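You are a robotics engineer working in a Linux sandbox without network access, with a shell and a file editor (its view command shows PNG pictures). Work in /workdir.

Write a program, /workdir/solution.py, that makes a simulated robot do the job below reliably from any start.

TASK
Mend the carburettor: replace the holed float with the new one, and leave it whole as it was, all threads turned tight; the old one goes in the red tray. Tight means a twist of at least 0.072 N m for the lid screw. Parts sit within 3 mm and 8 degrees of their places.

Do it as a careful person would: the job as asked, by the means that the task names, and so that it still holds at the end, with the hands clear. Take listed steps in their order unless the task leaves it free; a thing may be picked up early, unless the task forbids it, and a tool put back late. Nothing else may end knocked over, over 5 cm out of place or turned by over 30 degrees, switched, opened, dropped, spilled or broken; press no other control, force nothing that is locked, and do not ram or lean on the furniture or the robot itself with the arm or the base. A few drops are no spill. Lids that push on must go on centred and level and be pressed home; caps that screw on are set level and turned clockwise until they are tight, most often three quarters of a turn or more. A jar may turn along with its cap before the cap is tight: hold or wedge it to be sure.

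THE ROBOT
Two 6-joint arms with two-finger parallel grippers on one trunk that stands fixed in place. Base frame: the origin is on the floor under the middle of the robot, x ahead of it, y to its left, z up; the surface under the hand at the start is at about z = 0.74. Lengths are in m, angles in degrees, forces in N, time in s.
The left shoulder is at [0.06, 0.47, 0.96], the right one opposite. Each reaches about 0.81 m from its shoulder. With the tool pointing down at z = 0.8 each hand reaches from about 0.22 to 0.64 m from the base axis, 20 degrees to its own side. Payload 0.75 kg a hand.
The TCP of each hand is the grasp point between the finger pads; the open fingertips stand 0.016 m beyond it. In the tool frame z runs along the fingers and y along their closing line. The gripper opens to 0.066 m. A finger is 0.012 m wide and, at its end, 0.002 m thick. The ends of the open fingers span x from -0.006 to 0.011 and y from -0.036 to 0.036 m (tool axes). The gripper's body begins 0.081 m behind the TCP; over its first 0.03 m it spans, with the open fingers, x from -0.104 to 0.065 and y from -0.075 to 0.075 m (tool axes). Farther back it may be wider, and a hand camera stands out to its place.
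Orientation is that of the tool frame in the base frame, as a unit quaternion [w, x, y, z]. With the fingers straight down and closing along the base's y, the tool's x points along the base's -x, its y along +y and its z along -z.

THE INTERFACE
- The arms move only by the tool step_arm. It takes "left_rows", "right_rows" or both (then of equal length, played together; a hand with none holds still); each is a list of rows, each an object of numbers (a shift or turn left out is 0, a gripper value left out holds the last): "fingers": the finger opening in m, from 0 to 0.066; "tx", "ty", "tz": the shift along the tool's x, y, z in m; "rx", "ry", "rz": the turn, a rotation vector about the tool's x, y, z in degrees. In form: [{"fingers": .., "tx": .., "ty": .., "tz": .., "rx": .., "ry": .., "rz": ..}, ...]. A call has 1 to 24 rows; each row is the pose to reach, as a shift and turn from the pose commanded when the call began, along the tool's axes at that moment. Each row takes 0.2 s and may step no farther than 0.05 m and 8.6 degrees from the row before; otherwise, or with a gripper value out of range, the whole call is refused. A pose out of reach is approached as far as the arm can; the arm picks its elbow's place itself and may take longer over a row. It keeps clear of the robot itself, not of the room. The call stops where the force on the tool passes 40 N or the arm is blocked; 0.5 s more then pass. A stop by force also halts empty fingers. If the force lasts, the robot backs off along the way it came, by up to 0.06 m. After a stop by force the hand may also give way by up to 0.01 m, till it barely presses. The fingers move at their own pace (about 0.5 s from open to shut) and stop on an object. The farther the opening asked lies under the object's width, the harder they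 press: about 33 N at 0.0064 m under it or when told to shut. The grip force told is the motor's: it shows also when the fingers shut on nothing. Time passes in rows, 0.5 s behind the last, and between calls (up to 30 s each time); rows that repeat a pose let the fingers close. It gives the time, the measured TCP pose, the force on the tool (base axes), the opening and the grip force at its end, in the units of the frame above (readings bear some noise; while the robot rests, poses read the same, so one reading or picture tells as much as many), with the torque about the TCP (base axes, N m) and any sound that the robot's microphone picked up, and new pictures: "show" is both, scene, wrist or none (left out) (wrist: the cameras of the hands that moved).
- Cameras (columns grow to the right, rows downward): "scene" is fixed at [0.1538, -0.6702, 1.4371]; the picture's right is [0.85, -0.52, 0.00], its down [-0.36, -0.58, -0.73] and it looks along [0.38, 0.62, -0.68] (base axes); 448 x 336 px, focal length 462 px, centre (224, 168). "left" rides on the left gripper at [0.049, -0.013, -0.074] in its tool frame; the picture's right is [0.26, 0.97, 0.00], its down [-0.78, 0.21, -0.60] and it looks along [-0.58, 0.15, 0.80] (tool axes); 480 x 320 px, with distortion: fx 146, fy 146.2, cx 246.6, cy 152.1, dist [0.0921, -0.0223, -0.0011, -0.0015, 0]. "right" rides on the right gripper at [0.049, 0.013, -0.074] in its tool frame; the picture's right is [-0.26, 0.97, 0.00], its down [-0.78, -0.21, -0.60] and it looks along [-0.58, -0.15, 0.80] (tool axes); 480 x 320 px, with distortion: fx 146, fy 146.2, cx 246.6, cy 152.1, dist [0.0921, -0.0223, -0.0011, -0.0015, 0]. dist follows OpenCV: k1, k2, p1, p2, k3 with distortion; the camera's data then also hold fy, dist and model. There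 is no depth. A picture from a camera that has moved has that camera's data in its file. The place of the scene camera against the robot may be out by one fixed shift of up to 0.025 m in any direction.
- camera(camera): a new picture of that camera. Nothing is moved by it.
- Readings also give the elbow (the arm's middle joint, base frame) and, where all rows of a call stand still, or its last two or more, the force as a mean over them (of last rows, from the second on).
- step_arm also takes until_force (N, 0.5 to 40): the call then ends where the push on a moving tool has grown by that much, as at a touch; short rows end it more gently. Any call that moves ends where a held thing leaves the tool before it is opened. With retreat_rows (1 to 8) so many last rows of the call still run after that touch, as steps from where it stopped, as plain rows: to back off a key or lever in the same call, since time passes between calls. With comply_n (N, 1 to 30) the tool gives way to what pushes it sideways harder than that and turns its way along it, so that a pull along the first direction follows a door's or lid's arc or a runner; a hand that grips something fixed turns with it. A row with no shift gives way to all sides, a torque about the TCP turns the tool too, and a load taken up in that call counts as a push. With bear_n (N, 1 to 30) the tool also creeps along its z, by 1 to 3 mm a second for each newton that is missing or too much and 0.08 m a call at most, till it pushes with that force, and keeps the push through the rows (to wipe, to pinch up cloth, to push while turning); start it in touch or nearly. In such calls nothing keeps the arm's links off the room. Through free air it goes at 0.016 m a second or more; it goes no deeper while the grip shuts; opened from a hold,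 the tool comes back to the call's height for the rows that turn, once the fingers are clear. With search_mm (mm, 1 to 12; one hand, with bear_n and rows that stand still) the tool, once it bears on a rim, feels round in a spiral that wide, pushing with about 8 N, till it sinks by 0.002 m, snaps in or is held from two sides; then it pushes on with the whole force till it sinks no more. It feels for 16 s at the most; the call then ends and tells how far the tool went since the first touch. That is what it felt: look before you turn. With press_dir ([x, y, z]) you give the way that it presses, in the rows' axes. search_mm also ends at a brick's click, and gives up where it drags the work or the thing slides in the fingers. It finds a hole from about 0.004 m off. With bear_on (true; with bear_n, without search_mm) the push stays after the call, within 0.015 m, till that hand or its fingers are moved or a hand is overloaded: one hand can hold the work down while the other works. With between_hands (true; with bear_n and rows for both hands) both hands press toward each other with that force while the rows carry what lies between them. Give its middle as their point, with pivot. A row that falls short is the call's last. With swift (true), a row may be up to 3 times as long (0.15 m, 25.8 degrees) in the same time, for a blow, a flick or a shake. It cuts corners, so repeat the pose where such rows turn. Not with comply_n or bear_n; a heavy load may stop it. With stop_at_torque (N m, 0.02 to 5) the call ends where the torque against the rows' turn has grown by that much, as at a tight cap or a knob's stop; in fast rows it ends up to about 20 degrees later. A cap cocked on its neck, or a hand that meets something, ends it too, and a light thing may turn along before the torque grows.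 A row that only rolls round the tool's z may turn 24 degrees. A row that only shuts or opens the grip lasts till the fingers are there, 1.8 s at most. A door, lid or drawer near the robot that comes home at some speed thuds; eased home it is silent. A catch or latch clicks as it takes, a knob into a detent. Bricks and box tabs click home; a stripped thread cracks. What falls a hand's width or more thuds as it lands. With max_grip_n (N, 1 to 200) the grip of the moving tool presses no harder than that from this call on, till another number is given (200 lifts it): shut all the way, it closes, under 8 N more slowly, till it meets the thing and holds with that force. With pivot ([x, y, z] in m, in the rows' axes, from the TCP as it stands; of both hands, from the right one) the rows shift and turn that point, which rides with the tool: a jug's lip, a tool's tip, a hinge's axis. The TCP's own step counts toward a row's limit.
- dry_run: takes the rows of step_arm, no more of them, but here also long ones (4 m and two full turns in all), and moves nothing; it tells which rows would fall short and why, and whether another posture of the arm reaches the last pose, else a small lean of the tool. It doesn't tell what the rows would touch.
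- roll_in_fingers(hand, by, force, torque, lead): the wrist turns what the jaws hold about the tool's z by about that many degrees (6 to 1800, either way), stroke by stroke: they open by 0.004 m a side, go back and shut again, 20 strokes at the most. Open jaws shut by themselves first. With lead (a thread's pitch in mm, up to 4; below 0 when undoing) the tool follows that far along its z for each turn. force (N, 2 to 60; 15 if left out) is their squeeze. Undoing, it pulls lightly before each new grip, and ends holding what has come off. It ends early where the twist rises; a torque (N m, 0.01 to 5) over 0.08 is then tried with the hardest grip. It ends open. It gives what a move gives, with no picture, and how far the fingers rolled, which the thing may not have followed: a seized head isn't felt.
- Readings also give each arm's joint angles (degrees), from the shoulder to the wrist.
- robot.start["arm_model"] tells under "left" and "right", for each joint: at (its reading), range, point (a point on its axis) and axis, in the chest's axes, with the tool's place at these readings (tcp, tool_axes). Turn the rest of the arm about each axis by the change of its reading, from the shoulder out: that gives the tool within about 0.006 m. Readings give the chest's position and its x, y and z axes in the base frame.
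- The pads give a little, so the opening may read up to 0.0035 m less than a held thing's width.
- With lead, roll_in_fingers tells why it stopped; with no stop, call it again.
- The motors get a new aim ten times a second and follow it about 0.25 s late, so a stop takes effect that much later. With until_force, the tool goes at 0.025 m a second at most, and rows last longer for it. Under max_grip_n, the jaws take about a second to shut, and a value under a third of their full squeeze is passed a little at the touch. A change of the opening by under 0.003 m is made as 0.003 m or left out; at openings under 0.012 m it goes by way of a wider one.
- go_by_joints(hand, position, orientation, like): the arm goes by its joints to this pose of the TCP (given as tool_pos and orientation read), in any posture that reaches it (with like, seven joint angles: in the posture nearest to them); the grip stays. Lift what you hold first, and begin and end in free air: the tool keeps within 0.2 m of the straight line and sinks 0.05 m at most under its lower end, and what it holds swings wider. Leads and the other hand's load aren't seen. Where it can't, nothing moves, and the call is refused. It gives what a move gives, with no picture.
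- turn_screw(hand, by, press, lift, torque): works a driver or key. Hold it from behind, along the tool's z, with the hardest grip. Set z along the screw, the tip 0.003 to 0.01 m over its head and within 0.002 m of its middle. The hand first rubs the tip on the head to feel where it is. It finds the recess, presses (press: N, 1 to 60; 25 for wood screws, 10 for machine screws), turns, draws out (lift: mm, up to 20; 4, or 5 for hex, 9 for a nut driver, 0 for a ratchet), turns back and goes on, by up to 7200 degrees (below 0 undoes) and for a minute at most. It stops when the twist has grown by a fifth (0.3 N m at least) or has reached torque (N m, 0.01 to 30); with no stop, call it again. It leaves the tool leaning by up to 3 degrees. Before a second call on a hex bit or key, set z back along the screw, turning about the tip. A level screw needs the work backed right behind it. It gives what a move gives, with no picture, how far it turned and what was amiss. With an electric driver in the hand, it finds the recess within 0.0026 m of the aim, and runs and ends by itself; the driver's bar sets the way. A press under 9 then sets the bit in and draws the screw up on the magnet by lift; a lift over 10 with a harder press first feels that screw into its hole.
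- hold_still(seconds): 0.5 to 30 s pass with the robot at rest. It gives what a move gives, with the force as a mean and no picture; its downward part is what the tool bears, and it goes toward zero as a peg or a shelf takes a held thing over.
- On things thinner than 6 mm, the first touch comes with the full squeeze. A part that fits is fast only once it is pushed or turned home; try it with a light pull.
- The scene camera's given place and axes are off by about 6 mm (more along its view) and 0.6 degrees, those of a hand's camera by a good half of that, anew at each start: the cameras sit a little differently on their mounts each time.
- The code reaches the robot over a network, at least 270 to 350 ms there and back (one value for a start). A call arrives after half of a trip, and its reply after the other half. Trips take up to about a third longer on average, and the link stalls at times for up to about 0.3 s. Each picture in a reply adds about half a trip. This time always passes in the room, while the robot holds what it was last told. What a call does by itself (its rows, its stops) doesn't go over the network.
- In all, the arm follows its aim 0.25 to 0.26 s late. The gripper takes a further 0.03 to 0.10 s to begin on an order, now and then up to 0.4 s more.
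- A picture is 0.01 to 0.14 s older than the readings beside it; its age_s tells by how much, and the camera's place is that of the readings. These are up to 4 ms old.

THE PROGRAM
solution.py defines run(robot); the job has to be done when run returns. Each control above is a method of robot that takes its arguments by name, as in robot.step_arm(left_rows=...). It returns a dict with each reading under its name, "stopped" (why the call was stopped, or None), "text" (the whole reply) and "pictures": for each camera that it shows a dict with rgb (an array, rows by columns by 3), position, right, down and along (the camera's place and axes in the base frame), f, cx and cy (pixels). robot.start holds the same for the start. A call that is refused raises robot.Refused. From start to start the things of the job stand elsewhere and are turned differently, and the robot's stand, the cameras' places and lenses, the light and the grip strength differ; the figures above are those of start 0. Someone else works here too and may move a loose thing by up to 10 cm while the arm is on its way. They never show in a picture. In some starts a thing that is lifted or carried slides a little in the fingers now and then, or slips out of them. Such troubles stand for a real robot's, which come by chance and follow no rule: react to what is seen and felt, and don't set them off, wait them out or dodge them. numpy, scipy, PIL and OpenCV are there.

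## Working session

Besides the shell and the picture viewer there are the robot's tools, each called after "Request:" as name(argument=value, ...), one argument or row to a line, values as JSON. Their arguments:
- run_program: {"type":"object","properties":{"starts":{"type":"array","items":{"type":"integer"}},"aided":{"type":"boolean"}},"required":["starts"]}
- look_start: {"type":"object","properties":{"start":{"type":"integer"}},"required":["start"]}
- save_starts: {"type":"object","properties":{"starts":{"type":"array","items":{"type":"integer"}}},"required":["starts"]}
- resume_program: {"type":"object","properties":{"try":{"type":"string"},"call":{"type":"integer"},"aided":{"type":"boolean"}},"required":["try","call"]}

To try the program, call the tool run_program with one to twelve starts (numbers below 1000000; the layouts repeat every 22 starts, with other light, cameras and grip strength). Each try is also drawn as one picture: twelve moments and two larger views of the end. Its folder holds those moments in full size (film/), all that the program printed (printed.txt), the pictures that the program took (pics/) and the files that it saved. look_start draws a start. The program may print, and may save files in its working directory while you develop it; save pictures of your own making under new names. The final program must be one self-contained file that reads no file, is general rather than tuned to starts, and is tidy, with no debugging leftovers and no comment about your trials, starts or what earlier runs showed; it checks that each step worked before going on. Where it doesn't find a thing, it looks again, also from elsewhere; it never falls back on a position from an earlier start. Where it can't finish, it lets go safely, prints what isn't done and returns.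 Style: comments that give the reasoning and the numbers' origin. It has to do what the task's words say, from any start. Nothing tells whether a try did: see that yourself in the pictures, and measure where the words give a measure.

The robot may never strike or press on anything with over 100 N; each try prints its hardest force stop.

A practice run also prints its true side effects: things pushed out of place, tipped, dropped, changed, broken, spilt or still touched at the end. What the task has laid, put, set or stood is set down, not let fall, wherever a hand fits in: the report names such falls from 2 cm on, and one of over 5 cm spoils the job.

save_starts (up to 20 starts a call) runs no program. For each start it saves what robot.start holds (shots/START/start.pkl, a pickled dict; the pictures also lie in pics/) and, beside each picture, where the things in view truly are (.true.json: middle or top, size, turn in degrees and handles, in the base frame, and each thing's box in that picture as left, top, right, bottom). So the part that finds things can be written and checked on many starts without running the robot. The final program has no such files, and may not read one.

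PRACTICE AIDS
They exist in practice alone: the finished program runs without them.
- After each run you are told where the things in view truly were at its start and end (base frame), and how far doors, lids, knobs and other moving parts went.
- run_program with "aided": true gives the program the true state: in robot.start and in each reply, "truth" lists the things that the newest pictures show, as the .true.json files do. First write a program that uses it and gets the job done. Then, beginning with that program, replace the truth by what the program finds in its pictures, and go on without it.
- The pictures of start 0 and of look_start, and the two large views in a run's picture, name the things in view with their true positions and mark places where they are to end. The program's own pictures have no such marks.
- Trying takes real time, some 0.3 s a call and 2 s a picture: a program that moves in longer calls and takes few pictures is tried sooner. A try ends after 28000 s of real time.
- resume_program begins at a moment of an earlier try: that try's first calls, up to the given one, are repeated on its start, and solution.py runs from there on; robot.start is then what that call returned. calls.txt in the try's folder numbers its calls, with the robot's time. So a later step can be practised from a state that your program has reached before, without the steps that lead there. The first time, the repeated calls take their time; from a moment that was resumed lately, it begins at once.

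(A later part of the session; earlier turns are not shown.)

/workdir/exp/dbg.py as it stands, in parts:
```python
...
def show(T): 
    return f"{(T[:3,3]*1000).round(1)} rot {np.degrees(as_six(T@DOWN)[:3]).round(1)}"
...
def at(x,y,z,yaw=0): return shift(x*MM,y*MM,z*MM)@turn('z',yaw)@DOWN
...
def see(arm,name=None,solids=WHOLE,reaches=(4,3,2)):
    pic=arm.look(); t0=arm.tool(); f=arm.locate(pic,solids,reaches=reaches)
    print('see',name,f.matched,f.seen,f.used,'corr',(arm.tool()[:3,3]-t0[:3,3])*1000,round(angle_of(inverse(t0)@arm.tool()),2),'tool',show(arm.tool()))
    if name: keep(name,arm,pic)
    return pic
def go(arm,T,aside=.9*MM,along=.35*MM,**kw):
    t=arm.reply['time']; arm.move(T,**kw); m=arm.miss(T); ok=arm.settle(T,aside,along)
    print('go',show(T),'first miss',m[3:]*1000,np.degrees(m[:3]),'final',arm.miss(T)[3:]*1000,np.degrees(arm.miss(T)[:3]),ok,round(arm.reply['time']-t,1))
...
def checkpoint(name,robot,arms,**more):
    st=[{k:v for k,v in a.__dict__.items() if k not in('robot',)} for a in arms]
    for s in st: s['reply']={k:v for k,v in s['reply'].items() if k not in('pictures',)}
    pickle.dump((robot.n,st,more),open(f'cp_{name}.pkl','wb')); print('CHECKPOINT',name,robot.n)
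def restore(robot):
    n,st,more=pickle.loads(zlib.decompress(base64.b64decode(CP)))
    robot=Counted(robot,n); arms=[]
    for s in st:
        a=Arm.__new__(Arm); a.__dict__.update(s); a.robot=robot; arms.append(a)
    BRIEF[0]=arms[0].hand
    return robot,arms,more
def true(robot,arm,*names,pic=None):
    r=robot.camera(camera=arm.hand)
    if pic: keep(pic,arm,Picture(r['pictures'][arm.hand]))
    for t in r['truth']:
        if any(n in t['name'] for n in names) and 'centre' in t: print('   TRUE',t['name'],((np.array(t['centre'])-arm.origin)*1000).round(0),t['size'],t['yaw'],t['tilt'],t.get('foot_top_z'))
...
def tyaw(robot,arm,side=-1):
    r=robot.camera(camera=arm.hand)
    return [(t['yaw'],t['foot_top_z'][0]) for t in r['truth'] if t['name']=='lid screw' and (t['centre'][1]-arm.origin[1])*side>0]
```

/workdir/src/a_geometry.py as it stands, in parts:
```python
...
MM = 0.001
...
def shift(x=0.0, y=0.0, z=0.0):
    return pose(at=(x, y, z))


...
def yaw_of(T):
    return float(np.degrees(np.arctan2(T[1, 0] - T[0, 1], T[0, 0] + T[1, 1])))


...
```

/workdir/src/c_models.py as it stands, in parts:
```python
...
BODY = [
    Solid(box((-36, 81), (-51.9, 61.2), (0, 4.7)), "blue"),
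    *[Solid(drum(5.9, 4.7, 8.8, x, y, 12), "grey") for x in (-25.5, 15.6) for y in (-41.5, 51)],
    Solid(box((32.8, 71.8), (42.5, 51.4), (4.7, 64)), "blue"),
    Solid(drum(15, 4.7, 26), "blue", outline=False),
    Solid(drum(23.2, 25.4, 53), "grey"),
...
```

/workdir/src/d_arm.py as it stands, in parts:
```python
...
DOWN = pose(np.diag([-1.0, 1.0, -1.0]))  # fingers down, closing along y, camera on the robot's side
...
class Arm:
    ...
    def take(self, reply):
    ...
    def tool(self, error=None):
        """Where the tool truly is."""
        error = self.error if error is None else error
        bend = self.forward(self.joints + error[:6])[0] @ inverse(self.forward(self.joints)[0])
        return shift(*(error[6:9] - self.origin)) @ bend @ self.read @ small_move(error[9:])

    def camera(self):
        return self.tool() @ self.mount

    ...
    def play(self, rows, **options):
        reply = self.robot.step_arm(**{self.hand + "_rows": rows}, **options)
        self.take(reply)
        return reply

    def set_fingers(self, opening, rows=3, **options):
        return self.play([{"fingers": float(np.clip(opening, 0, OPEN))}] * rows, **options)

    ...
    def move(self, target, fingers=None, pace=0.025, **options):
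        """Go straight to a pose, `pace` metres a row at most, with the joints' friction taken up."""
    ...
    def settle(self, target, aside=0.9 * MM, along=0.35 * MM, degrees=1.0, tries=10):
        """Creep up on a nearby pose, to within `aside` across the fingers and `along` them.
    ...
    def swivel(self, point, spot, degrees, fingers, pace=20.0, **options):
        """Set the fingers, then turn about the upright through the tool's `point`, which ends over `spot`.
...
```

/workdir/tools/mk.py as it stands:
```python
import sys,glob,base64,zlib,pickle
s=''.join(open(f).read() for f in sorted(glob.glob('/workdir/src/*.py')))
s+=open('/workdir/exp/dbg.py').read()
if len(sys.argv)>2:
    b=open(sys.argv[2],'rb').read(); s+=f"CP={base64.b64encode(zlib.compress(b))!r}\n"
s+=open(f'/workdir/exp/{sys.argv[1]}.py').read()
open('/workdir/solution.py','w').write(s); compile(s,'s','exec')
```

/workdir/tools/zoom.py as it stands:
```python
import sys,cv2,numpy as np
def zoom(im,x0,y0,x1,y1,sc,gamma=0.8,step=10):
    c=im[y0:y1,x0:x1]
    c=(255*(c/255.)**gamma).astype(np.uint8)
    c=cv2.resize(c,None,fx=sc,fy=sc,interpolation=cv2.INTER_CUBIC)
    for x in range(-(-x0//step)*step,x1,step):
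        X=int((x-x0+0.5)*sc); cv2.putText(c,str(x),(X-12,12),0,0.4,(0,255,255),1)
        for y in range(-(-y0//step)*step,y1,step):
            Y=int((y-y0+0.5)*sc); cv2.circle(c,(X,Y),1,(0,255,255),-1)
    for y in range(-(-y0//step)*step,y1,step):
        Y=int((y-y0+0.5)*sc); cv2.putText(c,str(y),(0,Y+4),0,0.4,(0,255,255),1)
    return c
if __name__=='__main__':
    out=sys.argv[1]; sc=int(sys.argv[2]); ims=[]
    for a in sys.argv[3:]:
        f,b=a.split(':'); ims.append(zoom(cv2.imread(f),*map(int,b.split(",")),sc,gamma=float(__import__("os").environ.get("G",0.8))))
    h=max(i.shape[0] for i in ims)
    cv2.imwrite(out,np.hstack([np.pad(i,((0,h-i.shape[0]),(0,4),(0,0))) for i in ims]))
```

Request:
resume_program(
  try="008_start0",
  call=22,
  aided=true,
)

```text
start 0: the program ran to its end; ended at 322 s after 145 calls; force stops 0; side effects: cb screw1 is still touched; picture: runs/012_start0/film.png
truly, at the start (base frame, m): new float middle [0.333, -0.094, 0.766], turned -22.0 degrees; float chamber lid middle [0.433, -0.14, 0.821], turned -90.0 degrees; lid screw middle [0.433, -0.171, 0.806], turned -90.0 degrees; red tray top [0.479, 0.005, 0.744], turned -81.0 degrees; red tray middle [0.479, 0.005, 0.751], turned 99.0 degrees; cross screwdriver middle [0.312, -0.281, 0.755], turned 67.0 degrees; screw block middle [0.494, -0.257, 0.746], turned -110.0 degrees; carburettor leaflet middle [0.652, -0.156, 0.873], turned -89.0 degrees; finned head middle [0.348, -0.5, 0.755], turned -90.0 degrees; new barrel middle [0.506, -0.515, 0.778], turned -90.0 degrees
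truly, at the end (base frame, m): new float middle [0.333, -0.094, 0.766], turned -22.0 degrees; float chamber lid middle [0.433, -0.14, 0.821], turned -90.0 degrees; lid screw middle [0.433, -0.171, 0.806], turned -107.0 degrees; red tray top [0.479, 0.005, 0.744], turned -81.0 degrees; screw block middle [0.494, -0.257, 0.746], turned -110.0 degrees; cross screwdriver middle [0.312, -0.281, 0.755], turned 67.0 degrees; red tray middle [0.479, 0.005, 0.751], turned 99.0 degrees; carburettor leaflet middle [0.652, -0.156, 0.873], turned -89.0 degrees; new barrel middle [0.506, -0.515, 0.778], turned -90.0 degrees
torque': 0.02} turn -39.1 w 0.0077 32.9 z 86.5 [-3.3 -4.6 -0.8] False [(-83.0, 0.799)]
-40 200 {'stop_at_torque': 0.02} turn -9.8 w 0.0074 32.8 z 87.0 [0.2 1.5 3.5] True [(-92.0, 0.799)]
-40 200 {'stop_at_torque': 0.03} turn -1.8 w 0.0074 32.5 z 86.8 [0.5 0.5 3.4] True [(-95.0, 0.799)]
-40 200 {'stop_at_torque': 0.04} turn -0.7 w 0.0077 33.2 z 86.6 [1.3 0.7 0.2] True [(-95.0, 0.799)]
-40 200 {'stop_at_torque': 0.05} turn -6.6 w 0.0077 33.1 z 86.3 [ 0.   1.  -0.2] True [(-95.0, 0.799)]
-40 200 {'stop_at_torque': 0.06} turn -4.3 w 0.0077 32.6 z 86.4 [ 0.2  1.8 -0.3] True [(-95.0, 0.799)]
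-40 200 {'stop_at_torque': 0.07} turn -39.0 w 0.008 33.6 z 86.4 [3.1 0.8 0.3] False [(-98.0, 0.799)]
-40 200 {'stop_at_torque': 0.07} turn -39.6 w 0.0077 33.0 z 86.5 [ 0.3 -3.3  0. ] False [(-102.0, 0.799)]
70 200 {} turn 69.9 w 0.0077 33.4 z 86.5 [-4.  -1.7  5.2] False [(-45.0, 0.799)]
70 200 {} turn 70.2 w 0.0077 32.6 z 86.5 [0.  1.5 4.3] False [(25.0, 0.799)]
-70 8 {} turn -69.9 w 0.0083 9.5 z 86.6 [5.2 4.4 0.1] False [(-44.0, 0.799)]
-70 8 {} turn -70.0 w 0.0086 5.2 z 86.5 [ 2.1  1.4 -0.4] False [(-75.0, 0.799)]
-70 8 {} turn -69.6 w 0.008 9.3 z 87.3 [-0.9  1.2  0.2] False [(-81.0, 0.799)]
-70 12 {} turn -69.8 w 0.008 22.5 z 86.6 [ 4.   3.  -0.8] False [(-91.0, 0.799)]
-70 12 {} turn -69.3 w 0.008 23.6 z 86.5 [-0.3  0.6  1.2] False [(-92.0, 0.799)]
-70 16 {} turn -69.4 w 0.008 15.2 z 86.4 [4.5 5.1 3.5] False [(-92.0, 0.799)]
-70 16 {} turn -69.3 w 0.008 16.0 z 86.5 [-0.3 -1.6  0.5] False [(-92.0, 0.799)]
-70 20 {} turn -69.3 w 0.008 21.5 z 86.4 [-0.9 -1.1  1.8] False [(-93.0, 0.799)]
-70 20 {} turn -69.8 w 0.008 21.2 z 86.4 [-1.   0.3  2.4] False [(-94.0, 0.799)]
-70 25 {} turn -69.5 w 0.008 24.9 z 86.5 [-0.7 -1.7  2.7] False [(-94.0, 0.799)]
-70 25 {} turn -69.6 w 0.008 24.1 z 86.5 [-0.6  0.2  1.2] False [(-95.0, 0.799)]
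-70 200 {} turn -69.4 w 0.0077 33.2 z 86.7 [1.  0.1 0. ] False [(-96.0, 0.799)]
-70 200 {} turn -69.3 w 0.0077 33.4 z 86.4 [1.9 0.8 1.4] False [(-97.0, 0.799)]
-70 200 {} turn -69.5 w 0.0077 32.7 z 86.5 [2.8 1.4 2.8] False [(-101.0, 0.799)]
-70 200 {} turn -69.5 w 0.0077 33.1 z 86.6 [-2.4 -1.9 -0.2] False [(-102.0, 0.799)]
-70 200 {} turn -69.4 w 0.0074 32.5 z 87.0 [-1.7 -2.3  4.3] False [(-102.0, 0.799)]
-70 200 {} turn -69.4 w 0.0077 33.5 z 86.3 [-4.9 -3.7  7.1] False [(-104.0, 0.799)]
-70 200 {} turn -69.3 w 0.0077 33.1 z 86.6 [ 1.1 -0.2  3.9] False [(-106.0, 0.799)]
-70 200 {} turn -69.7 w 0.0077 32.9 z 86.5 [ 1.5 -0.8  1.8] False [(-107.0, 0.799)]
```

```bash
cd /workdir; cut -c1-150 runs/012_start0/printed.txt | head -24
```

```text
70 200 {} turn 69.7 w 0.0074 33.3 z 87.4 [-3.7 -3.8  0. ] False [(-34.0, 0.799)]
70 200 {} turn 69.4 w 0.0074 33.1 z 87.1 [1.8 1.8 4.2] False [(35.0, 0.799)]
-40 200 {'stop_at_torque': 0.02} turn -40.1 w 0.0077 32.7 z 86.3 [ 3.5  2.1 -0.3] False [(-4.0, 0.799)]
-40 200 {'stop_at_torque': 0.02} turn -39.5 w 0.0077 33.1 z 86.3 [-0.9 -1.6 -0.1] False [(-44.0, 0.799)]
-40 200 {'stop_at_torque': 0.02} turn -39.1 w 0.0077 32.9 z 86.5 [-3.3 -4.6 -0.8] False [(-83.0, 0.799)]
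-40 200 {'stop_at_torque': 0.02} turn -9.8 w 0.0074 32.8 z 87.0 [0.2 1.5 3.5] True [(-92.0, 0.799)]
-40 200 {'stop_at_torque': 0.03} turn -1.8 w 0.0074 32.5 z 86.8 [0.5 0.5 3.4] True [(-95.0, 0.799)]
-40 200 {'stop_at_torque': 0.04} turn -0.7 w 0.0077 33.2 z 86.6 [1.3 0.7 0.2] True [(-95.0, 0.799)]
-40 200 {'stop_at_torque': 0.05} turn -6.6 w 0.0077 33.1 z 86.3 [ 0.   1.  -0.2] True [(-95.0, 0.799)]
-40 200 {'stop_at_torque': 0.06} turn -4.3 w 0.0077 32.6 z 86.4 [ 0.2  1.8 -0.3] True [(-95.0, 0.799)]
-40 200 {'stop_at_torque': 0.07} turn -39.0 w 0.008 33.6 z 86.4 [3.1 0.8 0.3] False [(-98.0, 0.799)]
-40 200 {'stop_at_torque': 0.07} turn -39.6 w 0.0077 33.0 z 86.5 [ 0.3 -3.3  0. ] False [(-102.0, 0.799)]
70 200 {} turn 69.9 w 0.0077 33.4 z 86.5 [-4.  -1.7  5.2] False [(-45.0, 0.799)]
70 200 {} turn 70.2 w 0.0077 32.6 z 86.5 [0.  1.5 4.3] False [(25.0, 0.799)]
-70 8 {} turn -69.9 w 0.0083 9.5 z 86.6 [5.2 4.4 0.1] False [(-44.0, 0.799)]
-70 8 {} turn -70.0 w 0.0086 5.2 z 86.5 [ 2.1  1.4 -0.4] False [(-75.0, 0.799)]
-70 8 {} turn -69.6 w 0.008 9.3 z 87.3 [-0.9  1.2  0.2] False [(-81.0, 0.799)]
-70 12 {} turn -69.8 w 0.008 22.5 z 86.6 [ 4.   3.  -0.8] False [(-91.0, 0.799)]
-70 12 {} turn -69.3 w 0.008 23.6 z 86.5 [-0.3  0.6  1.2] False [(-92.0, 0.799)]
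-70 16 {} turn -69.4 w 0.008 15.2 z 86.4 [4.5 5.1 3.5] False [(-92.0, 0.799)]
-70 16 {} turn -69.3 w 0.008 16.0 z 86.5 [-0.3 -1.6  0.5] False [(-92.0, 0.799)]
-70 20 {} turn -69.3 w 0.008 21.5 z 86.4 [-0.9 -1.1  1.8] False [(-93.0, 0.799)]
-70 20 {} turn -69.8 w 0.008 21.2 z 86.4 [-1.   0.3  2.4] False [(-94.0, 0.799)]
-70 25 {} turn -69.5 w 0.008 24.9 z 86.5 [-0.7 -1.7  2.7] False [(-94.0, 0.799)]
```

```bash
cd /workdir && cat > exp/e11.py <<'E'
def run(robot):
    robot,(A,B),_=restore(robot)
    A.move(at(0,-31,130,90)); A.move(at(0,0,130,90),fingers=.053); see(A)
    T=at(0,0,78,90)@shift(x=-0*MM)
    A.move(at(0,0,95,90)); A.settle(at(0,0,95,90),.6*MM,1*MM); A.move(T); A.settle(T,.6*MM,1*MM)
    def tq(n=6):
        v=[]
        for k in range(n):
            r=robot.hold_still(seconds=.5); A.take(r); v.append(r['right_wrist_torque'][2])
        return np.array(v)
    for sg in (1,-1,1):
        A.play([{'rz':sg*.3*k} for k in range(1,9)]); print('free',sg,tq(10).mean().round(3))
    A.set_fingers(0,2,max_grip_n=200); print(A.opening,A.grip,A.force)
    for d in [.15]*8+[-.15]*8:
        r=A.play([{'rz':d}]); v=tq(4); print(d,r['right_wrist_torque'][2],v,v.mean().round(3),A.joints[5],round(yaw_of(A.read@DOWN),2))
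    for th in (.02,.02,.05,.05,.1,.1,.2):
        A.set_fingers(.053,1); A.play([{'rz':-3}]); A.play([{'rz':.3*k} for k in range(1,7)]); A.set_fingers(0,2)
        y=yaw_of(A.read@DOWN)
        r=A.play([{'rz':.1*k} for k in range(1,25)],stop_at_torque=th); print(th,round(yaw_of(A.read@DOWN)-y,2),r['right_wrist_torque'][2],r['stopped'])
    A.set_fingers(.053,1)
E
python tools/mk.py e11 runs/008_start0/cp_at.pkl
```

```text
(no output)
```

Request:
resume_program(
  try="008_start0",
  call=22,
  aided=true,
)

```text
start 0: the program ran to its end; ended at 263 s after 166 calls; force stops 1, the hardest at 40 N; side effects: none; picture: runs/013_start0/film.png
truly, at the start (base frame, m): new float middle [0.333, -0.094, 0.766], turned -22.0 degrees; float chamber lid middle [0.433, -0.14, 0.821], turned -90.0 degrees; lid screw middle [0.433, -0.171, 0.806], turned -90.0 degrees; red tray top [0.479, 0.005, 0.744], turned -81.0 degrees; red tray middle [0.479, 0.005, 0.751], turned 99.0 degrees; cross screwdriver middle [0.312, -0.281, 0.755], turned 67.0 degrees; screw block middle [0.494, -0.257, 0.746], turned -110.0 degrees; carburettor leaflet middle [0.652, -0.156, 0.873], turned -89.0 degrees; finned head middle [0.348, -0.5, 0.755], turned -90.0 degrees; new barrel middle [0.506, -0.515, 0.778], turned -90.0 degrees
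truly, at the end (base frame, m): new float middle [0.333, -0.094, 0.766], turned -22.0 degrees; float chamber lid middle [0.433, -0.14, 0.821], turned -90.0 degrees; lid screw middle [0.433, -0.109, 0.806], turned -90.0 degrees; lid screw middle [0.433, -0.171, 0.806], turned -90.0 degrees; red tray top [0.479, 0.005, 0.744], turned -81.0 degrees; screw block middle [0.494, -0.257, 0.746], turned -110.0 degrees; red tray middle [0.479, 0.005, 0.751], turned 99.0 degrees; cross screwdriver middle [0.312, -0.281, 0.755], turned 67.0 degrees; carburettor leaflet middle [0.652, -0.156, 0.873], turned -89.0 degrees; new barrel middle [0.506, -0.515, 0.778], turned -90.0 degrees
see None 178 196 True corr [ 0.    0.15 -0.43] 0.29 tool [  0.6  -1.4 130.2] rot [ 0.2  0.  89.9]
free 1 0.093
free -1 -0.097
free 1 0.069
0.0467 33.2 [-1.6  -0.97  0.24]
0.15 0.07 [0.08 0.04 0.07 0.1 ] 0.073 -42.8 88.05
0.15 0.09 [0.09 0.12 0.11 0.11] 0.108 -42.8 88.05
0.15 0.07 [0.07 0.08 0.09 0.04] 0.07 -42.8 88.05
0.15 0.1 [0.11 0.09 0.09 0.1 ] 0.098 -42.8 88.05
0.15 0.35 [0.32 0.34 0.31 0.37] 0.335 -42.8 88.05
0.15 0.29 [0.28 0.24 0.28 0.27] 0.268 -42.7 87.97
0.15 0.3 [0.29 0.29 0.25 0.25] 0.27 -42.7 87.97
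0.15 0.39 [0.48 0.42 0.43 0.4 ] 0.432 -42.3 87.57
-0.15 0.4 [0.41 0.42 0.39 0.45] 0.418 -42.2 87.57
-0.15 0.07 [0.09 0.1  0.08 0.1 ] 0.092 -42.2 87.57
-0.15 0.08 [0.11 0.1  0.11 0.11] 0.108 -42.2 87.49
-0.15 0.1 [0.11 0.11 0.1  0.08] 0.1 -42.2 87.49
-0.15 -0.08 [-0.14 -0.09 -0.11 -0.1 ] -0.11 -42.2 87.49
-0.15 -0.09 [-0.09 -0.1  -0.11 -0.09] -0.098 -42.2 87.49
-0.15 -0.08 [-0.1  -0.1  -0.06 -0.09] -0.088 -42.2 87.49
-0.15 -0.02 [-0.04 -0.04  0.   -0.01] -0.022 -42.2 87.49
0.02 0.0 -0.03 stopped in row 4 (right hand): the torque grew by the amount asked; the commanded pose is now the measured one
0.02 0.0 0.07 stopped in row 5 (right hand): the torque grew by the amount asked; the commanded pose is now the measured one
0.05 0.0 0.04 stopped in row 8 (right hand): the torque grew by the amount asked; the commanded pose is now the measured one
0.05 -0.08 0.07 stopped in row 8 (right hand): the torque grew by the amount asked; the commanded pose is now the measured one
0.1 0.0 0.05 stopped in row 5 (right hand): the torque grew by the amount asked; the commanded pose is now the measured one
0.1 0.16 0.0 stopped in row 9 (right hand): the torque grew by the amount asked; the commanded pose is now the measured one
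0.2 0.0 -0.03 stopped in row 12 (right hand): the torque grew by the amount asked; the commanded pose is now the measured one
```

```bash
cd /workdir && cat > exp/e12.py <<'E'
def run(robot):
    robot,(A,B),_=restore(robot)
    T=at(0,-31,86.6,90)@shift(x=-3*MM)
    for steps in ((8,4,4,4,4,4,4,4,4,4),(20,6,6,6,6),(30,6,6),(38,6)):
        A.set_fingers(.014,1); A.move(at(0,-28,100,90)); A.move(at(0,-28,92,90)); A.settle(at(0,-28,92,90)); A.move(T); A.settle(T,1*MM,.35*MM)
        A.set_fingers(0,2,max_grip_n=200); print('start',A.opening,A.grip,A.force,show(A.tool()))
        for d in steps:
            r=A.play([{'tz':-d*MM}]); print('  ',d,A.opening,A.force,show(A.tool()),r['stopped'])
            if A.opening<.005 or r['stopped']: break
        A.set_fingers(.014,1); A.lead[:]=0
E
python tools/mk.py e12 runs/008_start0/cp_at.pkl
```

```text
(no output)
```

Request:
resume_program(
  try="008_start0",
  call=22,
  aided=true,
)

```text
start 0: the program ran to its end; ended at 108 s after 57 calls; force stops 0; side effects: none; picture: runs/014_start0/film.png
truly, at the start (base frame, m): new float middle [0.333, -0.094, 0.766], turned -22.0 degrees; float chamber lid middle [0.433, -0.14, 0.821], turned -90.0 degrees; lid screw middle [0.433, -0.171, 0.806], turned -90.0 degrees; red tray top [0.479, 0.005, 0.744], turned -81.0 degrees; red tray middle [0.479, 0.005, 0.751], turned 99.0 degrees; cross screwdriver middle [0.312, -0.281, 0.755], turned 67.0 degrees; screw block middle [0.494, -0.257, 0.746], turned -110.0 degrees; carburettor leaflet middle [0.652, -0.156, 0.873], turned -89.0 degrees; finned head middle [0.348, -0.5, 0.755], turned -90.0 degrees; new barrel middle [0.506, -0.515, 0.778], turned -90.0 degrees
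truly, at the end (base frame, m): new float middle [0.333, -0.094, 0.766], turned -22.0 degrees; float chamber lid middle [0.433, -0.14, 0.821], turned -90.0 degrees; lid screw middle [0.433, -0.109, 0.806], turned -90.0 degrees; lid screw middle [0.433, -0.171, 0.806], turned -90.0 degrees; red tray top [0.479, 0.005, 0.744], turned -81.0 degrees; screw block middle [0.494, -0.257, 0.746], turned -110.0 degrees; cross screwdriver middle [0.312, -0.281, 0.755], turned 67.0 degrees; red tray middle [0.479, 0.005, 0.751], turned 99.0 degrees; carburettor leaflet middle [0.652, -0.156, 0.873], turned -89.0 degrees; new barrel middle [0.506, -0.515, 0.778], turned -90.0 degrees
start 0.008 32.5 [ 3.43  3.02 -0.83] [ -0.2 -27.6  86.2] rot [-0.1 -0.1 90.5]
   8 0.008 [  4.5   2.9 -10.5] [  0.  -27.2  86.2] rot [ 0.1  0.1 90.5] None
   4 0.008 [  4.7   3.4 -17.8] [ -0.1 -27.2  86.3] rot [-0.1  0.  90.5] None
   4 0.0077 [  7.5   5.1 -19.6] [ -0.3 -27.4  87.3] rot [ 0.1  0.3 90.5] None
   4 0.0 [0.5 1.6 0.1] [ -0.2 -29.3 104.4] rot [ 0.1  0.4 90.4] stopped in row 1 (right hand): the held thing left the tool; the commanded pose is now the measured one
start 0.008 33.2 [0.32 0.44 1.92] [  0.  -27.6  86.6] rot [-0.3 -0.1 90. ]
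   20 0.0077 [  5.6   4.7 -17.4] [ -0.1 -28.4  88.4] rot [-0.   0.4 89.9] None
   6 0.0 [2.1 2.7 0. ] [ -3.2 -32.6  96.8] rot [ 0.3  2.1 89.8] stopped in row 1 (right hand): the held thing left the tool; the commanded pose is now the measured one
start 0.008 33.1 [-3.78 -3.22  0.2 ] [  0.5 -28.2  86.6] rot [ 0.4  0.  89.8]
   30 0.0 [1.1 0.9 1. ] [ -2.6 -32.1 103.8] rot [ 0.5  1.8 89.7] stopped in row 1 (right hand): the held thing left the tool; the commanded pose is now the measured one
start 0.008 32.8 [-3.22 -2.34  1.85] [  0.4 -27.6  86.3] rot [-0.1 -0.1 89.8]
   38 0.0 [ 1.4  1.  -0.9] [ -0.6 -29.6 110.4] rot [ 0.5  1.8 89.5] stopped in row 1 (right hand): the held thing left the tool; the commanded pose is now the measured one
```

```bash
cd /workdir && cat > exp/e13.py <<'E'
def run(robot):
    robot,(A,B),_=restore(robot)
    P=np.array([3,0,14])*MM; S=np.array([0,-31*MM])
    def ready(yaw):
        T=at(0,-31,86.6,yaw)@shift(x=-3*MM)
        y=yaw_of(A.tool()@DOWN)
        A.swivel(P,S,yaw-y+.01,.014); ok=A.settle(T,1*MM,.35*MM)
        if not ok: print('unsettled',show(A.tool()))
    def go1(deg,grip,pace,look=True,**o):
        y0=yaw_of(A.tool()@DOWN)
        r=A.swivel(P,S,deg,0,pace=pace,max_grip_n=grip,**o)
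        if look or 'sound' in r['text']: print(deg,pace,'w',A.opening,A.grip,'z',round(A.tool()[2,3]*1000,1),r['time'],r.get('sound'),tyaw(robot,A))
        return r['stopped']
    for k in range(12): ready(125); go1(-70,200,3.5,k%3==2)
    for k in range(12): ready(130); go1(-80,200,20,k%4==3)
    for k in range(8): ready(110); go1(-20,200,1,k%4==3)
    for k in range(4): ready(50); go1(70,200,7)
E
python tools/mk.py e13 runs/008_start0/cp_at.pkl
```

```text
(no output)
```

Request:
resume_program(
  try="008_start0",
  call=22,
  aided=true,
)

```text
start 0: the program ran to its end; ended at 376 s after 178 calls; force stops 0; side effects: cb lid is still touched; cb screw1 is still touched; picture: runs/015_start0/film.png
truly, at the start (base frame, m): new float middle [0.333, -0.094, 0.766], turned -22.0 degrees; float chamber lid middle [0.433, -0.14, 0.821], turned -90.0 degrees; lid screw middle [0.433, -0.171, 0.806], turned -90.0 degrees; red tray top [0.479, 0.005, 0.744], turned -81.0 degrees; red tray middle [0.479, 0.005, 0.751], turned 99.0 degrees; cross screwdriver middle [0.312, -0.281, 0.755], turned 67.0 degrees; screw block middle [0.494, -0.257, 0.746], turned -110.0 degrees; carburettor leaflet middle [0.652, -0.156, 0.873], turned -89.0 degrees; finned head middle [0.348, -0.5, 0.755], turned -90.0 degrees; new barrel middle [0.506, -0.515, 0.778], turned -90.0 degrees
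truly, at the end (base frame, m): new float middle [0.333, -0.094, 0.766], turned -22.0 degrees; float chamber lid middle [0.433, -0.14, 0.821], turned -90.0 degrees; lid screw middle [0.433, -0.171, 0.806], turned -111.0 degrees; screw block middle [0.494, -0.257, 0.746], turned -110.0 degrees; cross screwdriver middle [0.312, -0.281, 0.755], turned 67.0 degrees; red tray middle [0.479, 0.005, 0.751], turned 99.0 degrees; carburettor leaflet middle [0.652, -0.156, 0.873], turned -89.0 degrees; new barrel middle [0.506, -0.515, 0.778], turned -90.0 degrees
-70 3.5 w 0.0074 32.9 z 87.3 69.5 None [(-100.0, 0.799)]
-70 3.5 w 0.0074 32.6 z 87.2 97.8 None [(-103.0, 0.799)]
-70 3.5 w 0.0077 32.9 z 86.6 127.4 None [(-107.0, 0.799)]
-70 3.5 w 0.0077 33.7 z 86.6 157.1 None [(-109.0, 0.799)]
-80 20 w 0.0077 33.5 z 86.7 194.7 None [(-110.0, 0.799)]
unsettled [ -0.6 -28.1  86.5] rot [ -0.4  -0.4 129.9]
-80 20 w 0.0074 33.3 z 87.6 239.7 None [(-111.0, 0.799)]
-80 20 w 0.0074 32.7 z 87.5 271.5 None [(-112.0, 0.799)]
-20 1 w 0.0077 33.1 z 86.6 306.4 None [(-114.0, 0.799)]
-20 1 w 0.0077 33.2 z 86.6 340.3 None [(-116.0, 0.799)]
70 7 w 0.0077 32.7 z 86.7 348.5 None [(-115.0, 0.799)]
70 7 w 0.0074 33.4 z 86.9 354.6 None [(-114.0, 0.799)]
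70 7 w 0.0074 33.4 z 87.5 365.7 None [(-113.0, 0.799)]
70 7 w 0.0077 33.1 z 86.4 375.3 None [(-111.0, 0.799)]
```

```bash
cd /workdir && cat > exp/e14.py <<'E'
def run(robot):
    robot,(A,B),_=restore(robot)
    P=np.array([3,0,14])*MM; S=np.array([0,31*MM])
    T=lambda z,yaw=-80: at(0,31,z,yaw)@shift(x=-3*MM)
    A.move(T(130),fingers=.016); go(A,T(100),2*MM,2*MM); see(A); go(A,T(88)); see(A)
    for k in range(10):
        A.swivel(P,S,-122-yaw_of(A.tool()@DOWN),.014); A.settle(T(88,-122),1.2*MM,1*MM)
        r=A.swivel(P,S,84,0,max_grip_n=20); print(A.opening,show(A.tool()),tyaw(robot,A,1))
    A.set_fingers(.014,1); A.move(T(135,-38)); A.move(at(0,0,135,90),fingers=.034); see(A,'e0')
    checkpoint('free',robot,[A,B])
    L=lambda z,x=0,y=0: at(x,y,z,90)@shift(x=-2*MM)
    go(A,L(110)); see(A,'e1'); go(A,L(92)); see(A,'e2')
    A.set_fingers(0,2,max_grip_n=200); print(A.opening,A.force,show(A.tool())); see(A,'e3'); true(robot,A,'lid')
    for z in (97,104,115,135,160):
        A.move(L(z),pace=.005); print(A.opening,A.force,show(A.tool())); true(robot,A,'lid','float',pic=f'f{z}')
    checkpoint('lifted',robot,[A,B])
    A.move(L(160,-70,0)); true(robot,A,'lid','float',pic='g0')
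    cv2.imwrite('scene.png',robot.camera(camera='scene')['pictures']['scene']['rgb'][:,:,::-1])
E
python tools/mk.py e14 runs/009_start0/cp_loose2.pkl
```

```text
(no output)
```

Request:
resume_program(
  try="009_start0",
  call=188,
  aided=true,
)

```text
start 0: the program ran to its end; ended at 508 s after 80 calls; force stops 0; side effects: cb lid is still touched; picture: runs/016_start0/film.png
truly, at the start (base frame, m): new float middle [0.333, -0.094, 0.766], turned -22.0 degrees; float chamber lid middle [0.433, -0.14, 0.821], turned -90.0 degrees; lid screw middle [0.433, -0.171, 0.806], turned -90.0 degrees; red tray top [0.479, 0.005, 0.744], turned -81.0 degrees; red tray middle [0.479, 0.005, 0.751], turned 99.0 degrees; cross screwdriver middle [0.312, -0.281, 0.755], turned 67.0 degrees; screw block middle [0.494, -0.257, 0.746], turned -110.0 degrees; carburettor leaflet middle [0.652, -0.156, 0.873], turned -89.0 degrees; finned head middle [0.348, -0.5, 0.755], turned -90.0 degrees; new barrel middle [0.506, -0.515, 0.778], turned -90.0 degrees
truly, at the end (base frame, m): new float middle [0.333, -0.094, 0.766], turned -22.0 degrees; float chamber lid middle [0.364, -0.139, 0.896], turned -90.0 degrees; lid screw middle [0.364, -0.108, 0.882], turned 175.0 degrees; lid screw middle [0.364, -0.17, 0.881], turned -100.0 degrees; holed float middle [0.433, -0.14, 0.795], turned -90.0 degrees; red tray top [0.479, 0.005, 0.744], turned -81.0 degrees; cross screwdriver middle [0.312, -0.281, 0.755], turned 67.0 degrees; screw block middle [0.494, -0.257, 0.746], turned -110.0 degrees; red tray middle [0.479, 0.005, 0.751], turned 99.0 degrees; carburettor leaflet middle [0.652, -0.156, 0.873], turned -89.0 degrees; new barrel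 middle [0.506, -0.515, 0.778], turned -90.0 degrees
  0.2 90.1]
   TRUE new float [-100.   46.   26.] [0.034, 0.034, 0.053] -22.0 0 [0.74, 0.793]
   TRUE float chamber lid [ 0.  0. 83.] [0.076, 0.047, 0.042] -90.0 0 [0.802, 0.844]
   TRUE lid screw [ 0. 31. 70.] [0.009, 0.009, 0.015] 175.0 0 [0.803, 0.818]
   TRUE lid screw [  0. -31.  70.] [0.009, 0.009, 0.015] -100.0 0 [0.803, 0.818]
0.0224 [ 0.2  0.2 -3.5] [  0.6   1.6 104.6] rot [-0.   0.5 89.9]
   TRUE new float [-100.   46.   26.] [0.034, 0.034, 0.053] -22.0 0 [0.74, 0.793]
   TRUE float chamber lid [ 0. -1. 94.] [0.076, 0.047, 0.042] -90.0 1 [0.813, 0.856]
   TRUE lid screw [ 1. 30. 80.] [0.009, 0.009, 0.015] 175.0 1 [0.812, 0.827]
   TRUE lid screw [  0. -32.  80.] [0.009, 0.009, 0.015] -100.0 1 [0.812, 0.827]
0.0224 [ 0.1  0.  -4.4] [  1.    3.7 118.5] rot [ 0.1 -0.8 90. ]
   TRUE new float [-100.   46.   26.] [0.034, 0.034, 0.053] -22.0 0 [0.74, 0.793]
   TRUE float chamber lid [  1.   1. 108.] [0.076, 0.047, 0.042] -90.0 1 [0.827, 0.87]
   TRUE lid screw [ 1. 32. 94.] [0.009, 0.009, 0.015] 175.0 1 [0.826, 0.842]
   TRUE lid screw [  1. -30.  93.] [0.009, 0.009, 0.015] -100.0 1 [0.826, 0.841]
0.0224 [ 0.8  0.2 -4. ] [  0.7   1.7 138.1] rot [-0.4 -0.5 90.1]
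   TRUE new float [-100.   46.   26.] [0.034, 0.034, 0.053] -22.0 0 [0.74, 0.793]
   TRUE float chamber lid [  1.  -1. 128.] [0.076, 0.047, 0.042] -90.0 0 [0.846, 0.889]
   TRUE lid screw [  1.  30. 113.] [0.009, 0.009, 0.015] 175.0 0 [0.846, 0.861]
   TRUE lid screw [  1. -32. 113.] [0.009, 0.009, 0.015] -100.0 0 [0.845, 0.86]
   TRUE holed float [ 0.  0. 55.] [0.034, 0.034, 0.053] -90.0 0 [0.769, 0.822]
0.0224 [-0.4 -0.4 -4. ] [  0.7   2.2 164.7] rot [-0.1 -0.8 90. ]
   TRUE new float [-100.   46.   26.] [0.034, 0.034, 0.053] -22.0 0 [0.74, 0.793]
   TRUE float chamber lid [  1.  -1. 154.] [0.076, 0.047, 0.042] -90.0 1 [0.872, 0.915]
   TRUE lid screw [  1.  31. 140.] [0.009, 0.009, 0.015] 174.0 1 [0.872, 0.887]
   TRUE lid screw [  1. -32. 139.] [0.009, 0.009, 0.015] -101.0 1 [0.871, 0.886]
   TRUE holed float [ 0.  0. 55.] [0.034, 0.034, 0.053] -90.0 0 [0.769, 0.822]
CHECKPOINT lifted 265
   TRUE new float [-100.   46.   26.] [0.034, 0.034, 0.053] -22.0 0 [0.74, 0.793]
   TRUE float chamber lid [-69.   1. 156.] [0.076, 0.047, 0.042] -90.0 1 [0.874, 0.917]
   TRUE lid screw [-69.  32. 142.] [0.009, 0.009, 0.015] 175.0 1 [0.874, 0.889]
   TRUE lid screw [-69. -30. 141.] [0.009, 0.009, 0.015] -100.0 1 [0.874, 0.889]
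   TRUE holed float [ 0.  0. 55.] [0.034, 0.034, 0.053] -90.0 0 [0.769, 0.822]
```

```bash
cd /workdir && head -32 runs/016_start0/printed.txt | cut -c1-150 | grep -v "new float"; cd runs/016_start0 && python ../../tools/zoom.py ../../view/m.png 3.2 e1.png:150,60,340,230 e3.png:150,60,340,230 f160.png:150,60,340,230 g0.png:150,90,340,260 scene.png:130,130,290,300
```

```text
go [  0.5  28.  100. ] rot [  0.   0. -80.] first miss [0.76 0.46 0.24] [-0.06  0.09  0.01] final [0.76 0.46 0.24] [-0.06  0.09  0.01] True 1.8
see None 107 136 True corr [ 0.15  0.52 -0.19] 0.07 tool [  0.4  27.7 100.1] rot [ -0.1  -0.  -80.1]
go [ 0.5 28.  88. ] rot [  0.   0. -80.] first miss [ 0.84  0.65 -0.24] [-0.03  0.29 -0.18] final [-0.16  0.46  0.08] [-0.24  0.02  0.  ] True 7.2
see None 111 135 True corr [-0.47  0.1  -0.01] 0.1 tool [-0.4 28.2 88.1] rot [ -0.2   0.2 -80.1]
0.008 [ 1.8 29.3 88.2] rot [  0.4  -1.1 -38. ] [(149.0, 0.803)]
0.008 [ 1.3 29.6 88.3] rot [  0.5  -0.8 -38.8] [(-128.0, 0.803)]
0.008 [ 1.8 29.8 88.3] rot [  0.6  -1.2 -38.4] [(-45.0, 0.803)]
0.008 [ 1.8 29.9 87.8] rot [  0.4  -1.3 -38.8] [(36.0, 0.803)]
0.008 [ 1.7 29.8 88. ] rot [  0.3  -1.3 -38.7] [(119.0, 0.803)]
0.008 [ 2.2 29.7 88.1] rot [  0.5  -1.3 -38.1] [(-156.0, 0.803)]
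0.008 [ 2.2 29.8 88. ] rot [  0.4  -1.3 -39. ] [(-73.0, 0.803)]
0.008 [ 2.  29.7 87.7] rot [  0.4  -1.4 -38.7] [(8.0, 0.803)]
0.008 [ 1.8 29.8 87.8] rot [  0.3  -1.3 -38.3] [(93.0, 0.803)]
0.008 [ 2.4 29.1 88.5] rot [  0.3  -1.4 -38.8] [(175.0, 0.803)]
see e0 174 187 True corr [ 0.23 -0.22 -0.53] 0.24 tool [  0.5   0.8 134.7] rot [ 0.4 -0.4 90.2]
CHECKPOINT free 237
go [  0.   2. 110.] rot [ 0.  0. 90.] first miss [ 1.02 -0.39  1.66] [-0.11  0.04  0.67] final [ 0.08  0.48 -0.21] [-0.33 -0.08 -0.26] True 5.8
see e1 185 199 True corr [ 0.2  -0.05 -0.14] 0.28 tool [  0.7   2.  109.7] rot [-0.  -0.2 89.8]
go [ 0.  2. 92.] rot [ 0.  0. 90.] first miss [-0.91 -1.22 -1.45] [ 0.28 -0.39 -0.02] final [ 0.59  0.41 -0.14] [-0.27 -0.17  0.03] True 11.7
see e2 186 202 True corr [ 0.11  0.12 -0.26] 0.26 tool [ 0.5  2.7 91.6] rot [-0.1 -0.2 90.1]
0.0224 [ 2.87  2.43 -0.37] [ 0.4  2.5 91.7] rot [-0.1 -0.2 90.1]
see e3 167 187 True corr [-0.13  0.04 -0.01] 0.05 tool [ 0.3  2.6 91.7] rot [-0.2 -0.2 90.1]
   TRUE float chamber lid [ 0.  0. 81.] [0.076, 0.047, 0.042] -90.0 0 [0.8, 0.842]
   TRUE lid screw [ 0. 31. 70.] [0.009, 0.009, 0.015] 175.0 0 [0.803, 0.818]
   TRUE lid screw [  0. -31.  70.] [0.009, 0.009, 0.015] -100.0 0 [0.803, 0.818]
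0.0224 [ 1.4  0.3 -3.6] [ 0.1  2.5 93.5] rot [-0.   0.2 90.1]
   TRUE float chamber lid [ 0.  0. 83.] [0.076, 0.047, 0.042] -90.0 0 [0.802, 0.844]
   TRUE lid screw [ 0. 31. 70.] [0.009, 0.009, 0.015] 175.0 0 [0.803, 0.818]
   TRUE lid screw [  0. -31.  70.] [0.009, 0.009, 0.015] -100.0 0 [0.803, 0.818]
0.0224 [ 0.2  0.2 -3.5] [  0.6   1.6 104.6] rot [-0.   0.5 89.9]Traceback (most recent call last):
  File "/workdir/runs/016_start0/../../tools/zoom.py", line 14, in <module>
    out=sys.argv[1]; sc=int(sys.argv[2]); ims=[]
                        ~~~^^^^^^^^^^^^^
ValueError: invalid literal for int() with base 10: '3.2'
```

View /workdir/view/m.png

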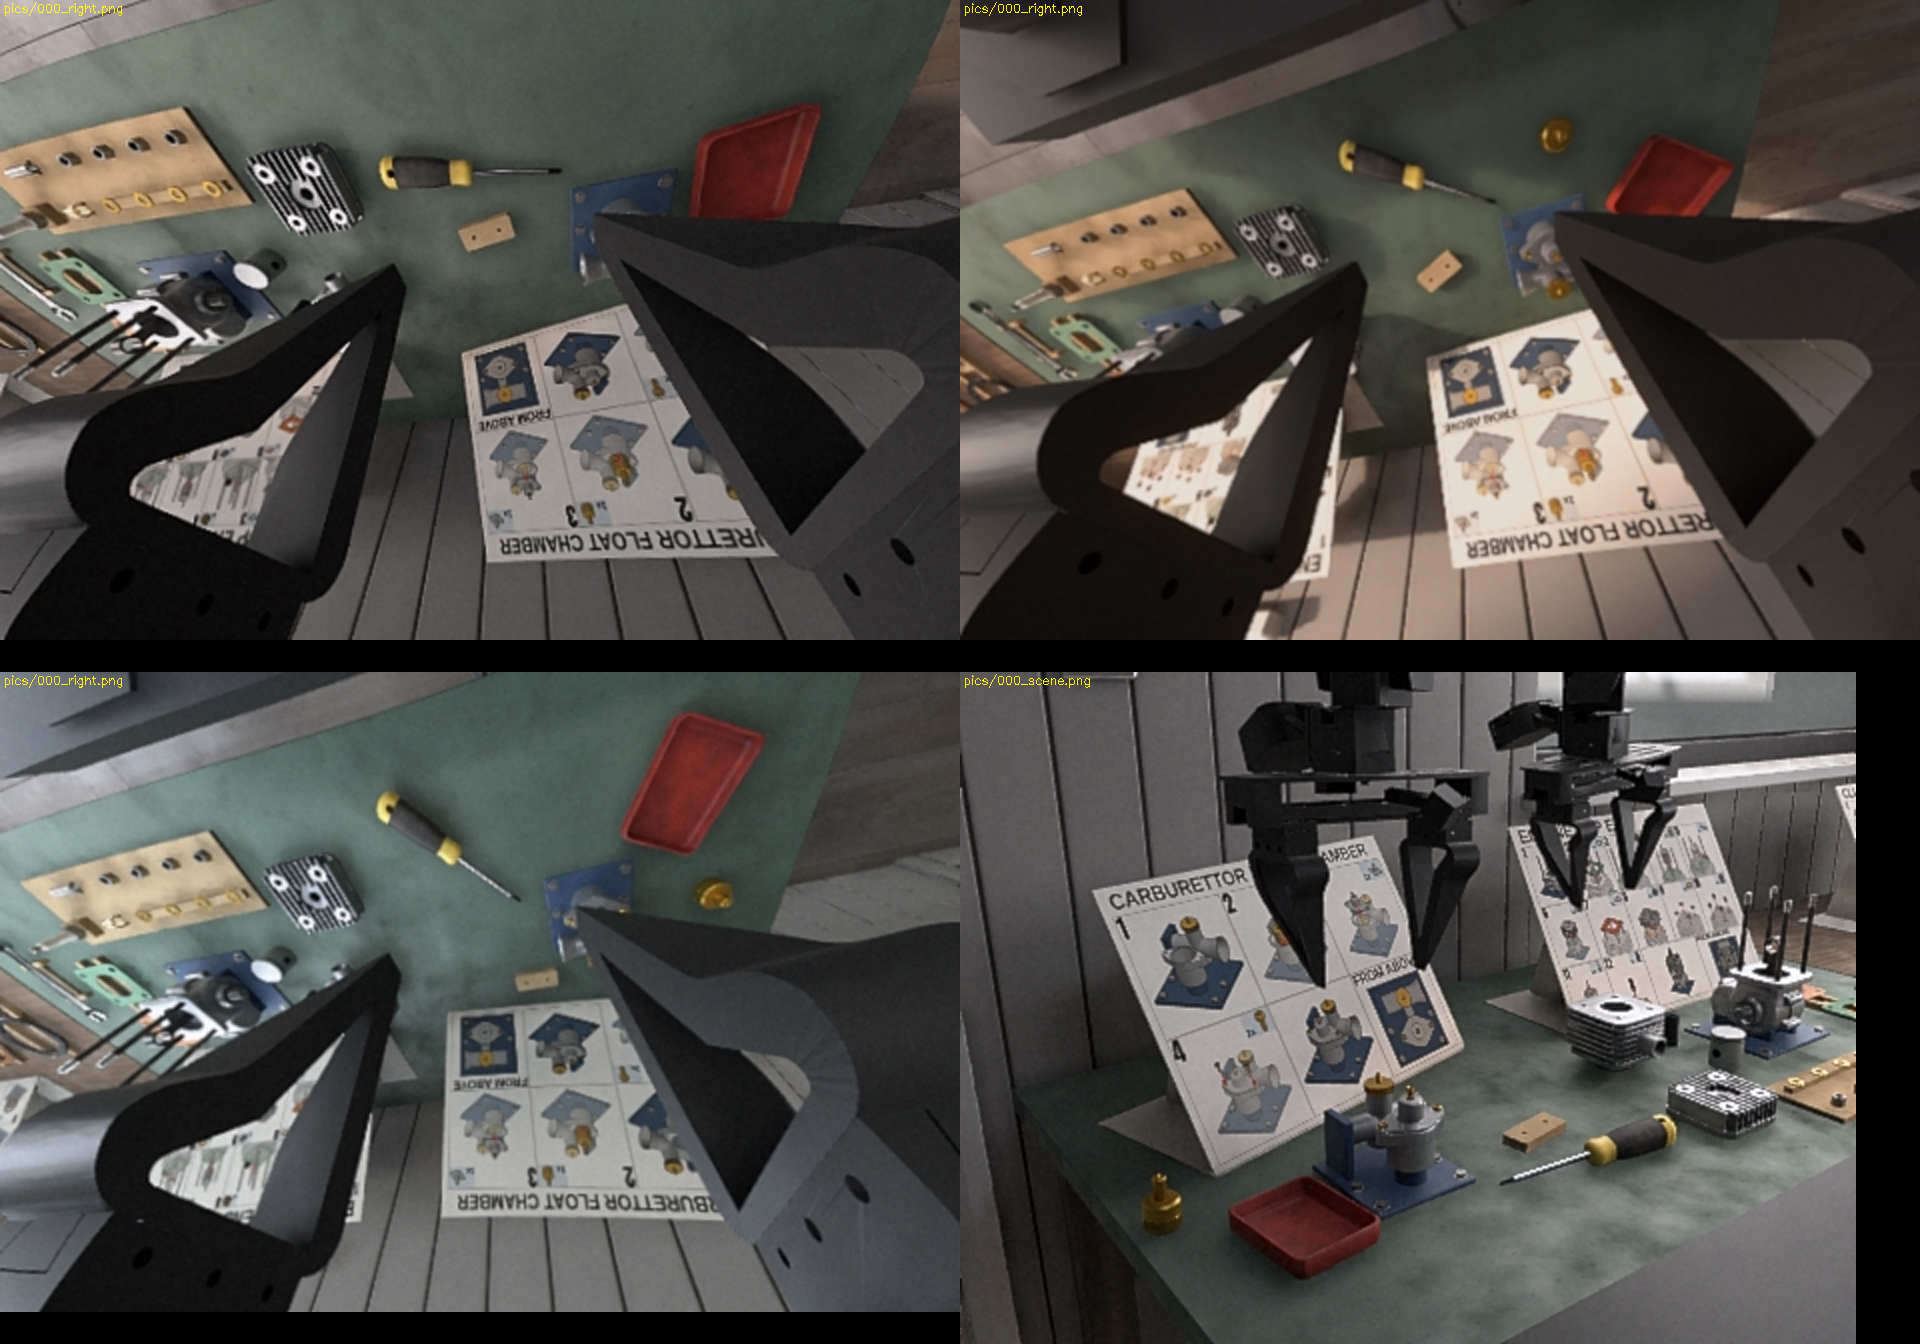

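```bash
cd /workdir/runs/016_start0 && python ../../tools/zoom.py ../../view/m.png 3 e3.png:170,60,330,230 f160.png:170,60,330,230 g0.png:150,90,340,260 scene.png:130,130,290,300
```

```text
(no output)
```

View /workdir/view/m.png

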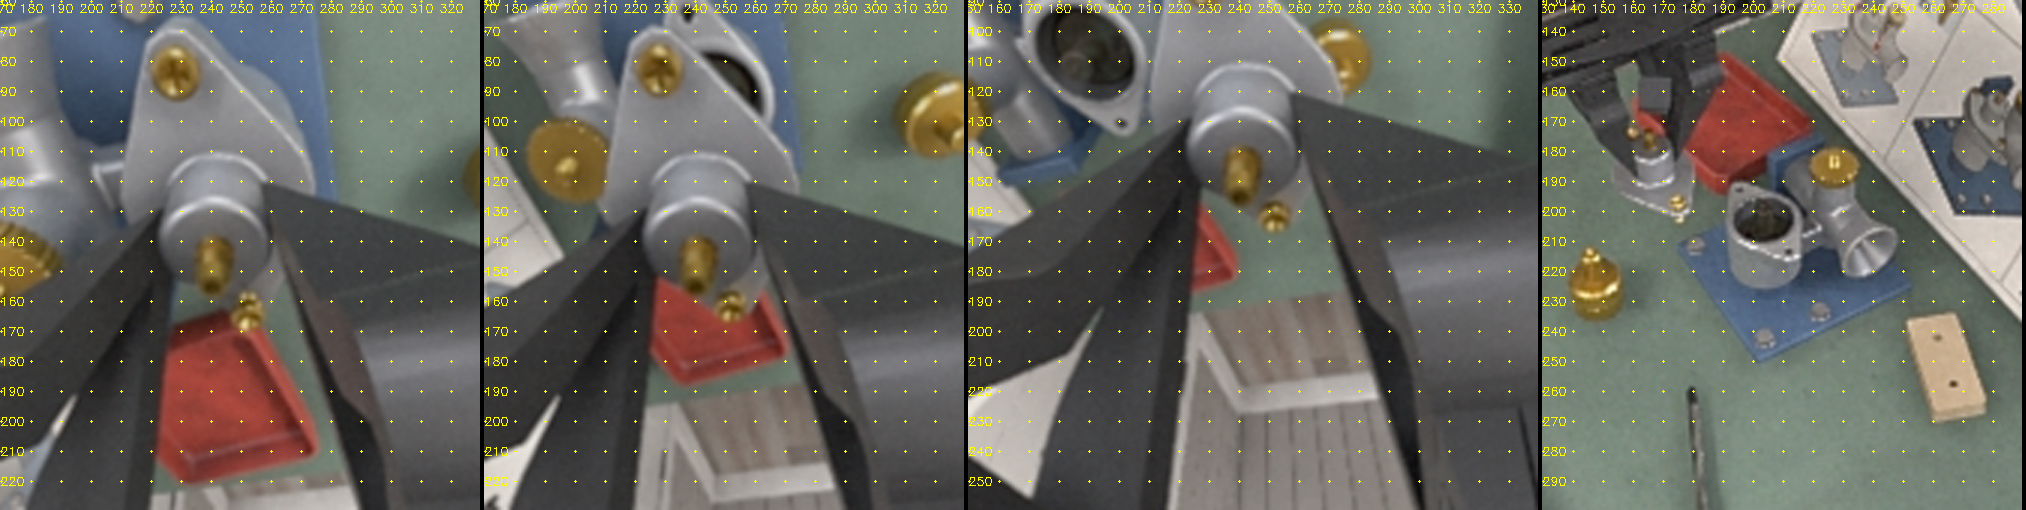

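```bash
cd /workdir && cat > exp/e15.py <<'E'
def run(robot):
    robot,(A,B),_=restore(robot)
    L=lambda z,x=0,y=0: at(x,y,z,90)@shift(x=-2*MM)
    A.move(L(160,-150,-20)); A.move(L(60,-150,-20)); A.move(L(40,-150,-20)); print(A.force,show(A.tool()))
    r=A.move(L(22,-150,-20),pace=.002,until_force=6); print(A.force,show(A.tool()),r['stopped']); true(robot,A,'lid')
    A.set_fingers(.034,2); true(robot,A,'lid',pic='h0')
    A.move(L(70,-150,-20)); true(robot,A,'lid',pic='h1')
    A.move(L(120,-150,-20),fingers=.066); true(robot,A,'lid',pic='h2')
    checkpoint('down',robot,[A,B])
    for k,(x,y,z,yaw) in enumerate([(0,0,130,90),(0,0,115,45),(0,0,112,0),(0,0,115,-60),(0,30,112,90),(-10,-30,112,120)]):
        A.move(at(x,y,z,yaw)); see(A,f'o{k}',BODY)
    for k,(x,y,z,yaw) in enumerate([(-100,46,130,120),(-100,46,90,170),(-100,46,75,120),(-100,46,75,60),(-125,46,75,0),(-100,46,75,-60),(-100,26,75,90),(-100,46,55,90),(-100,46,120,90),(20,120,130,45),(40,130,100,90),(40,130,100,0)]):
        A.move(at(x,y,z,yaw)); see(A,f'n{k}',BODY)
E
python tools/mk.py e15 runs/016_start0/cp_lifted.pkl
```

```text
(no output)
```

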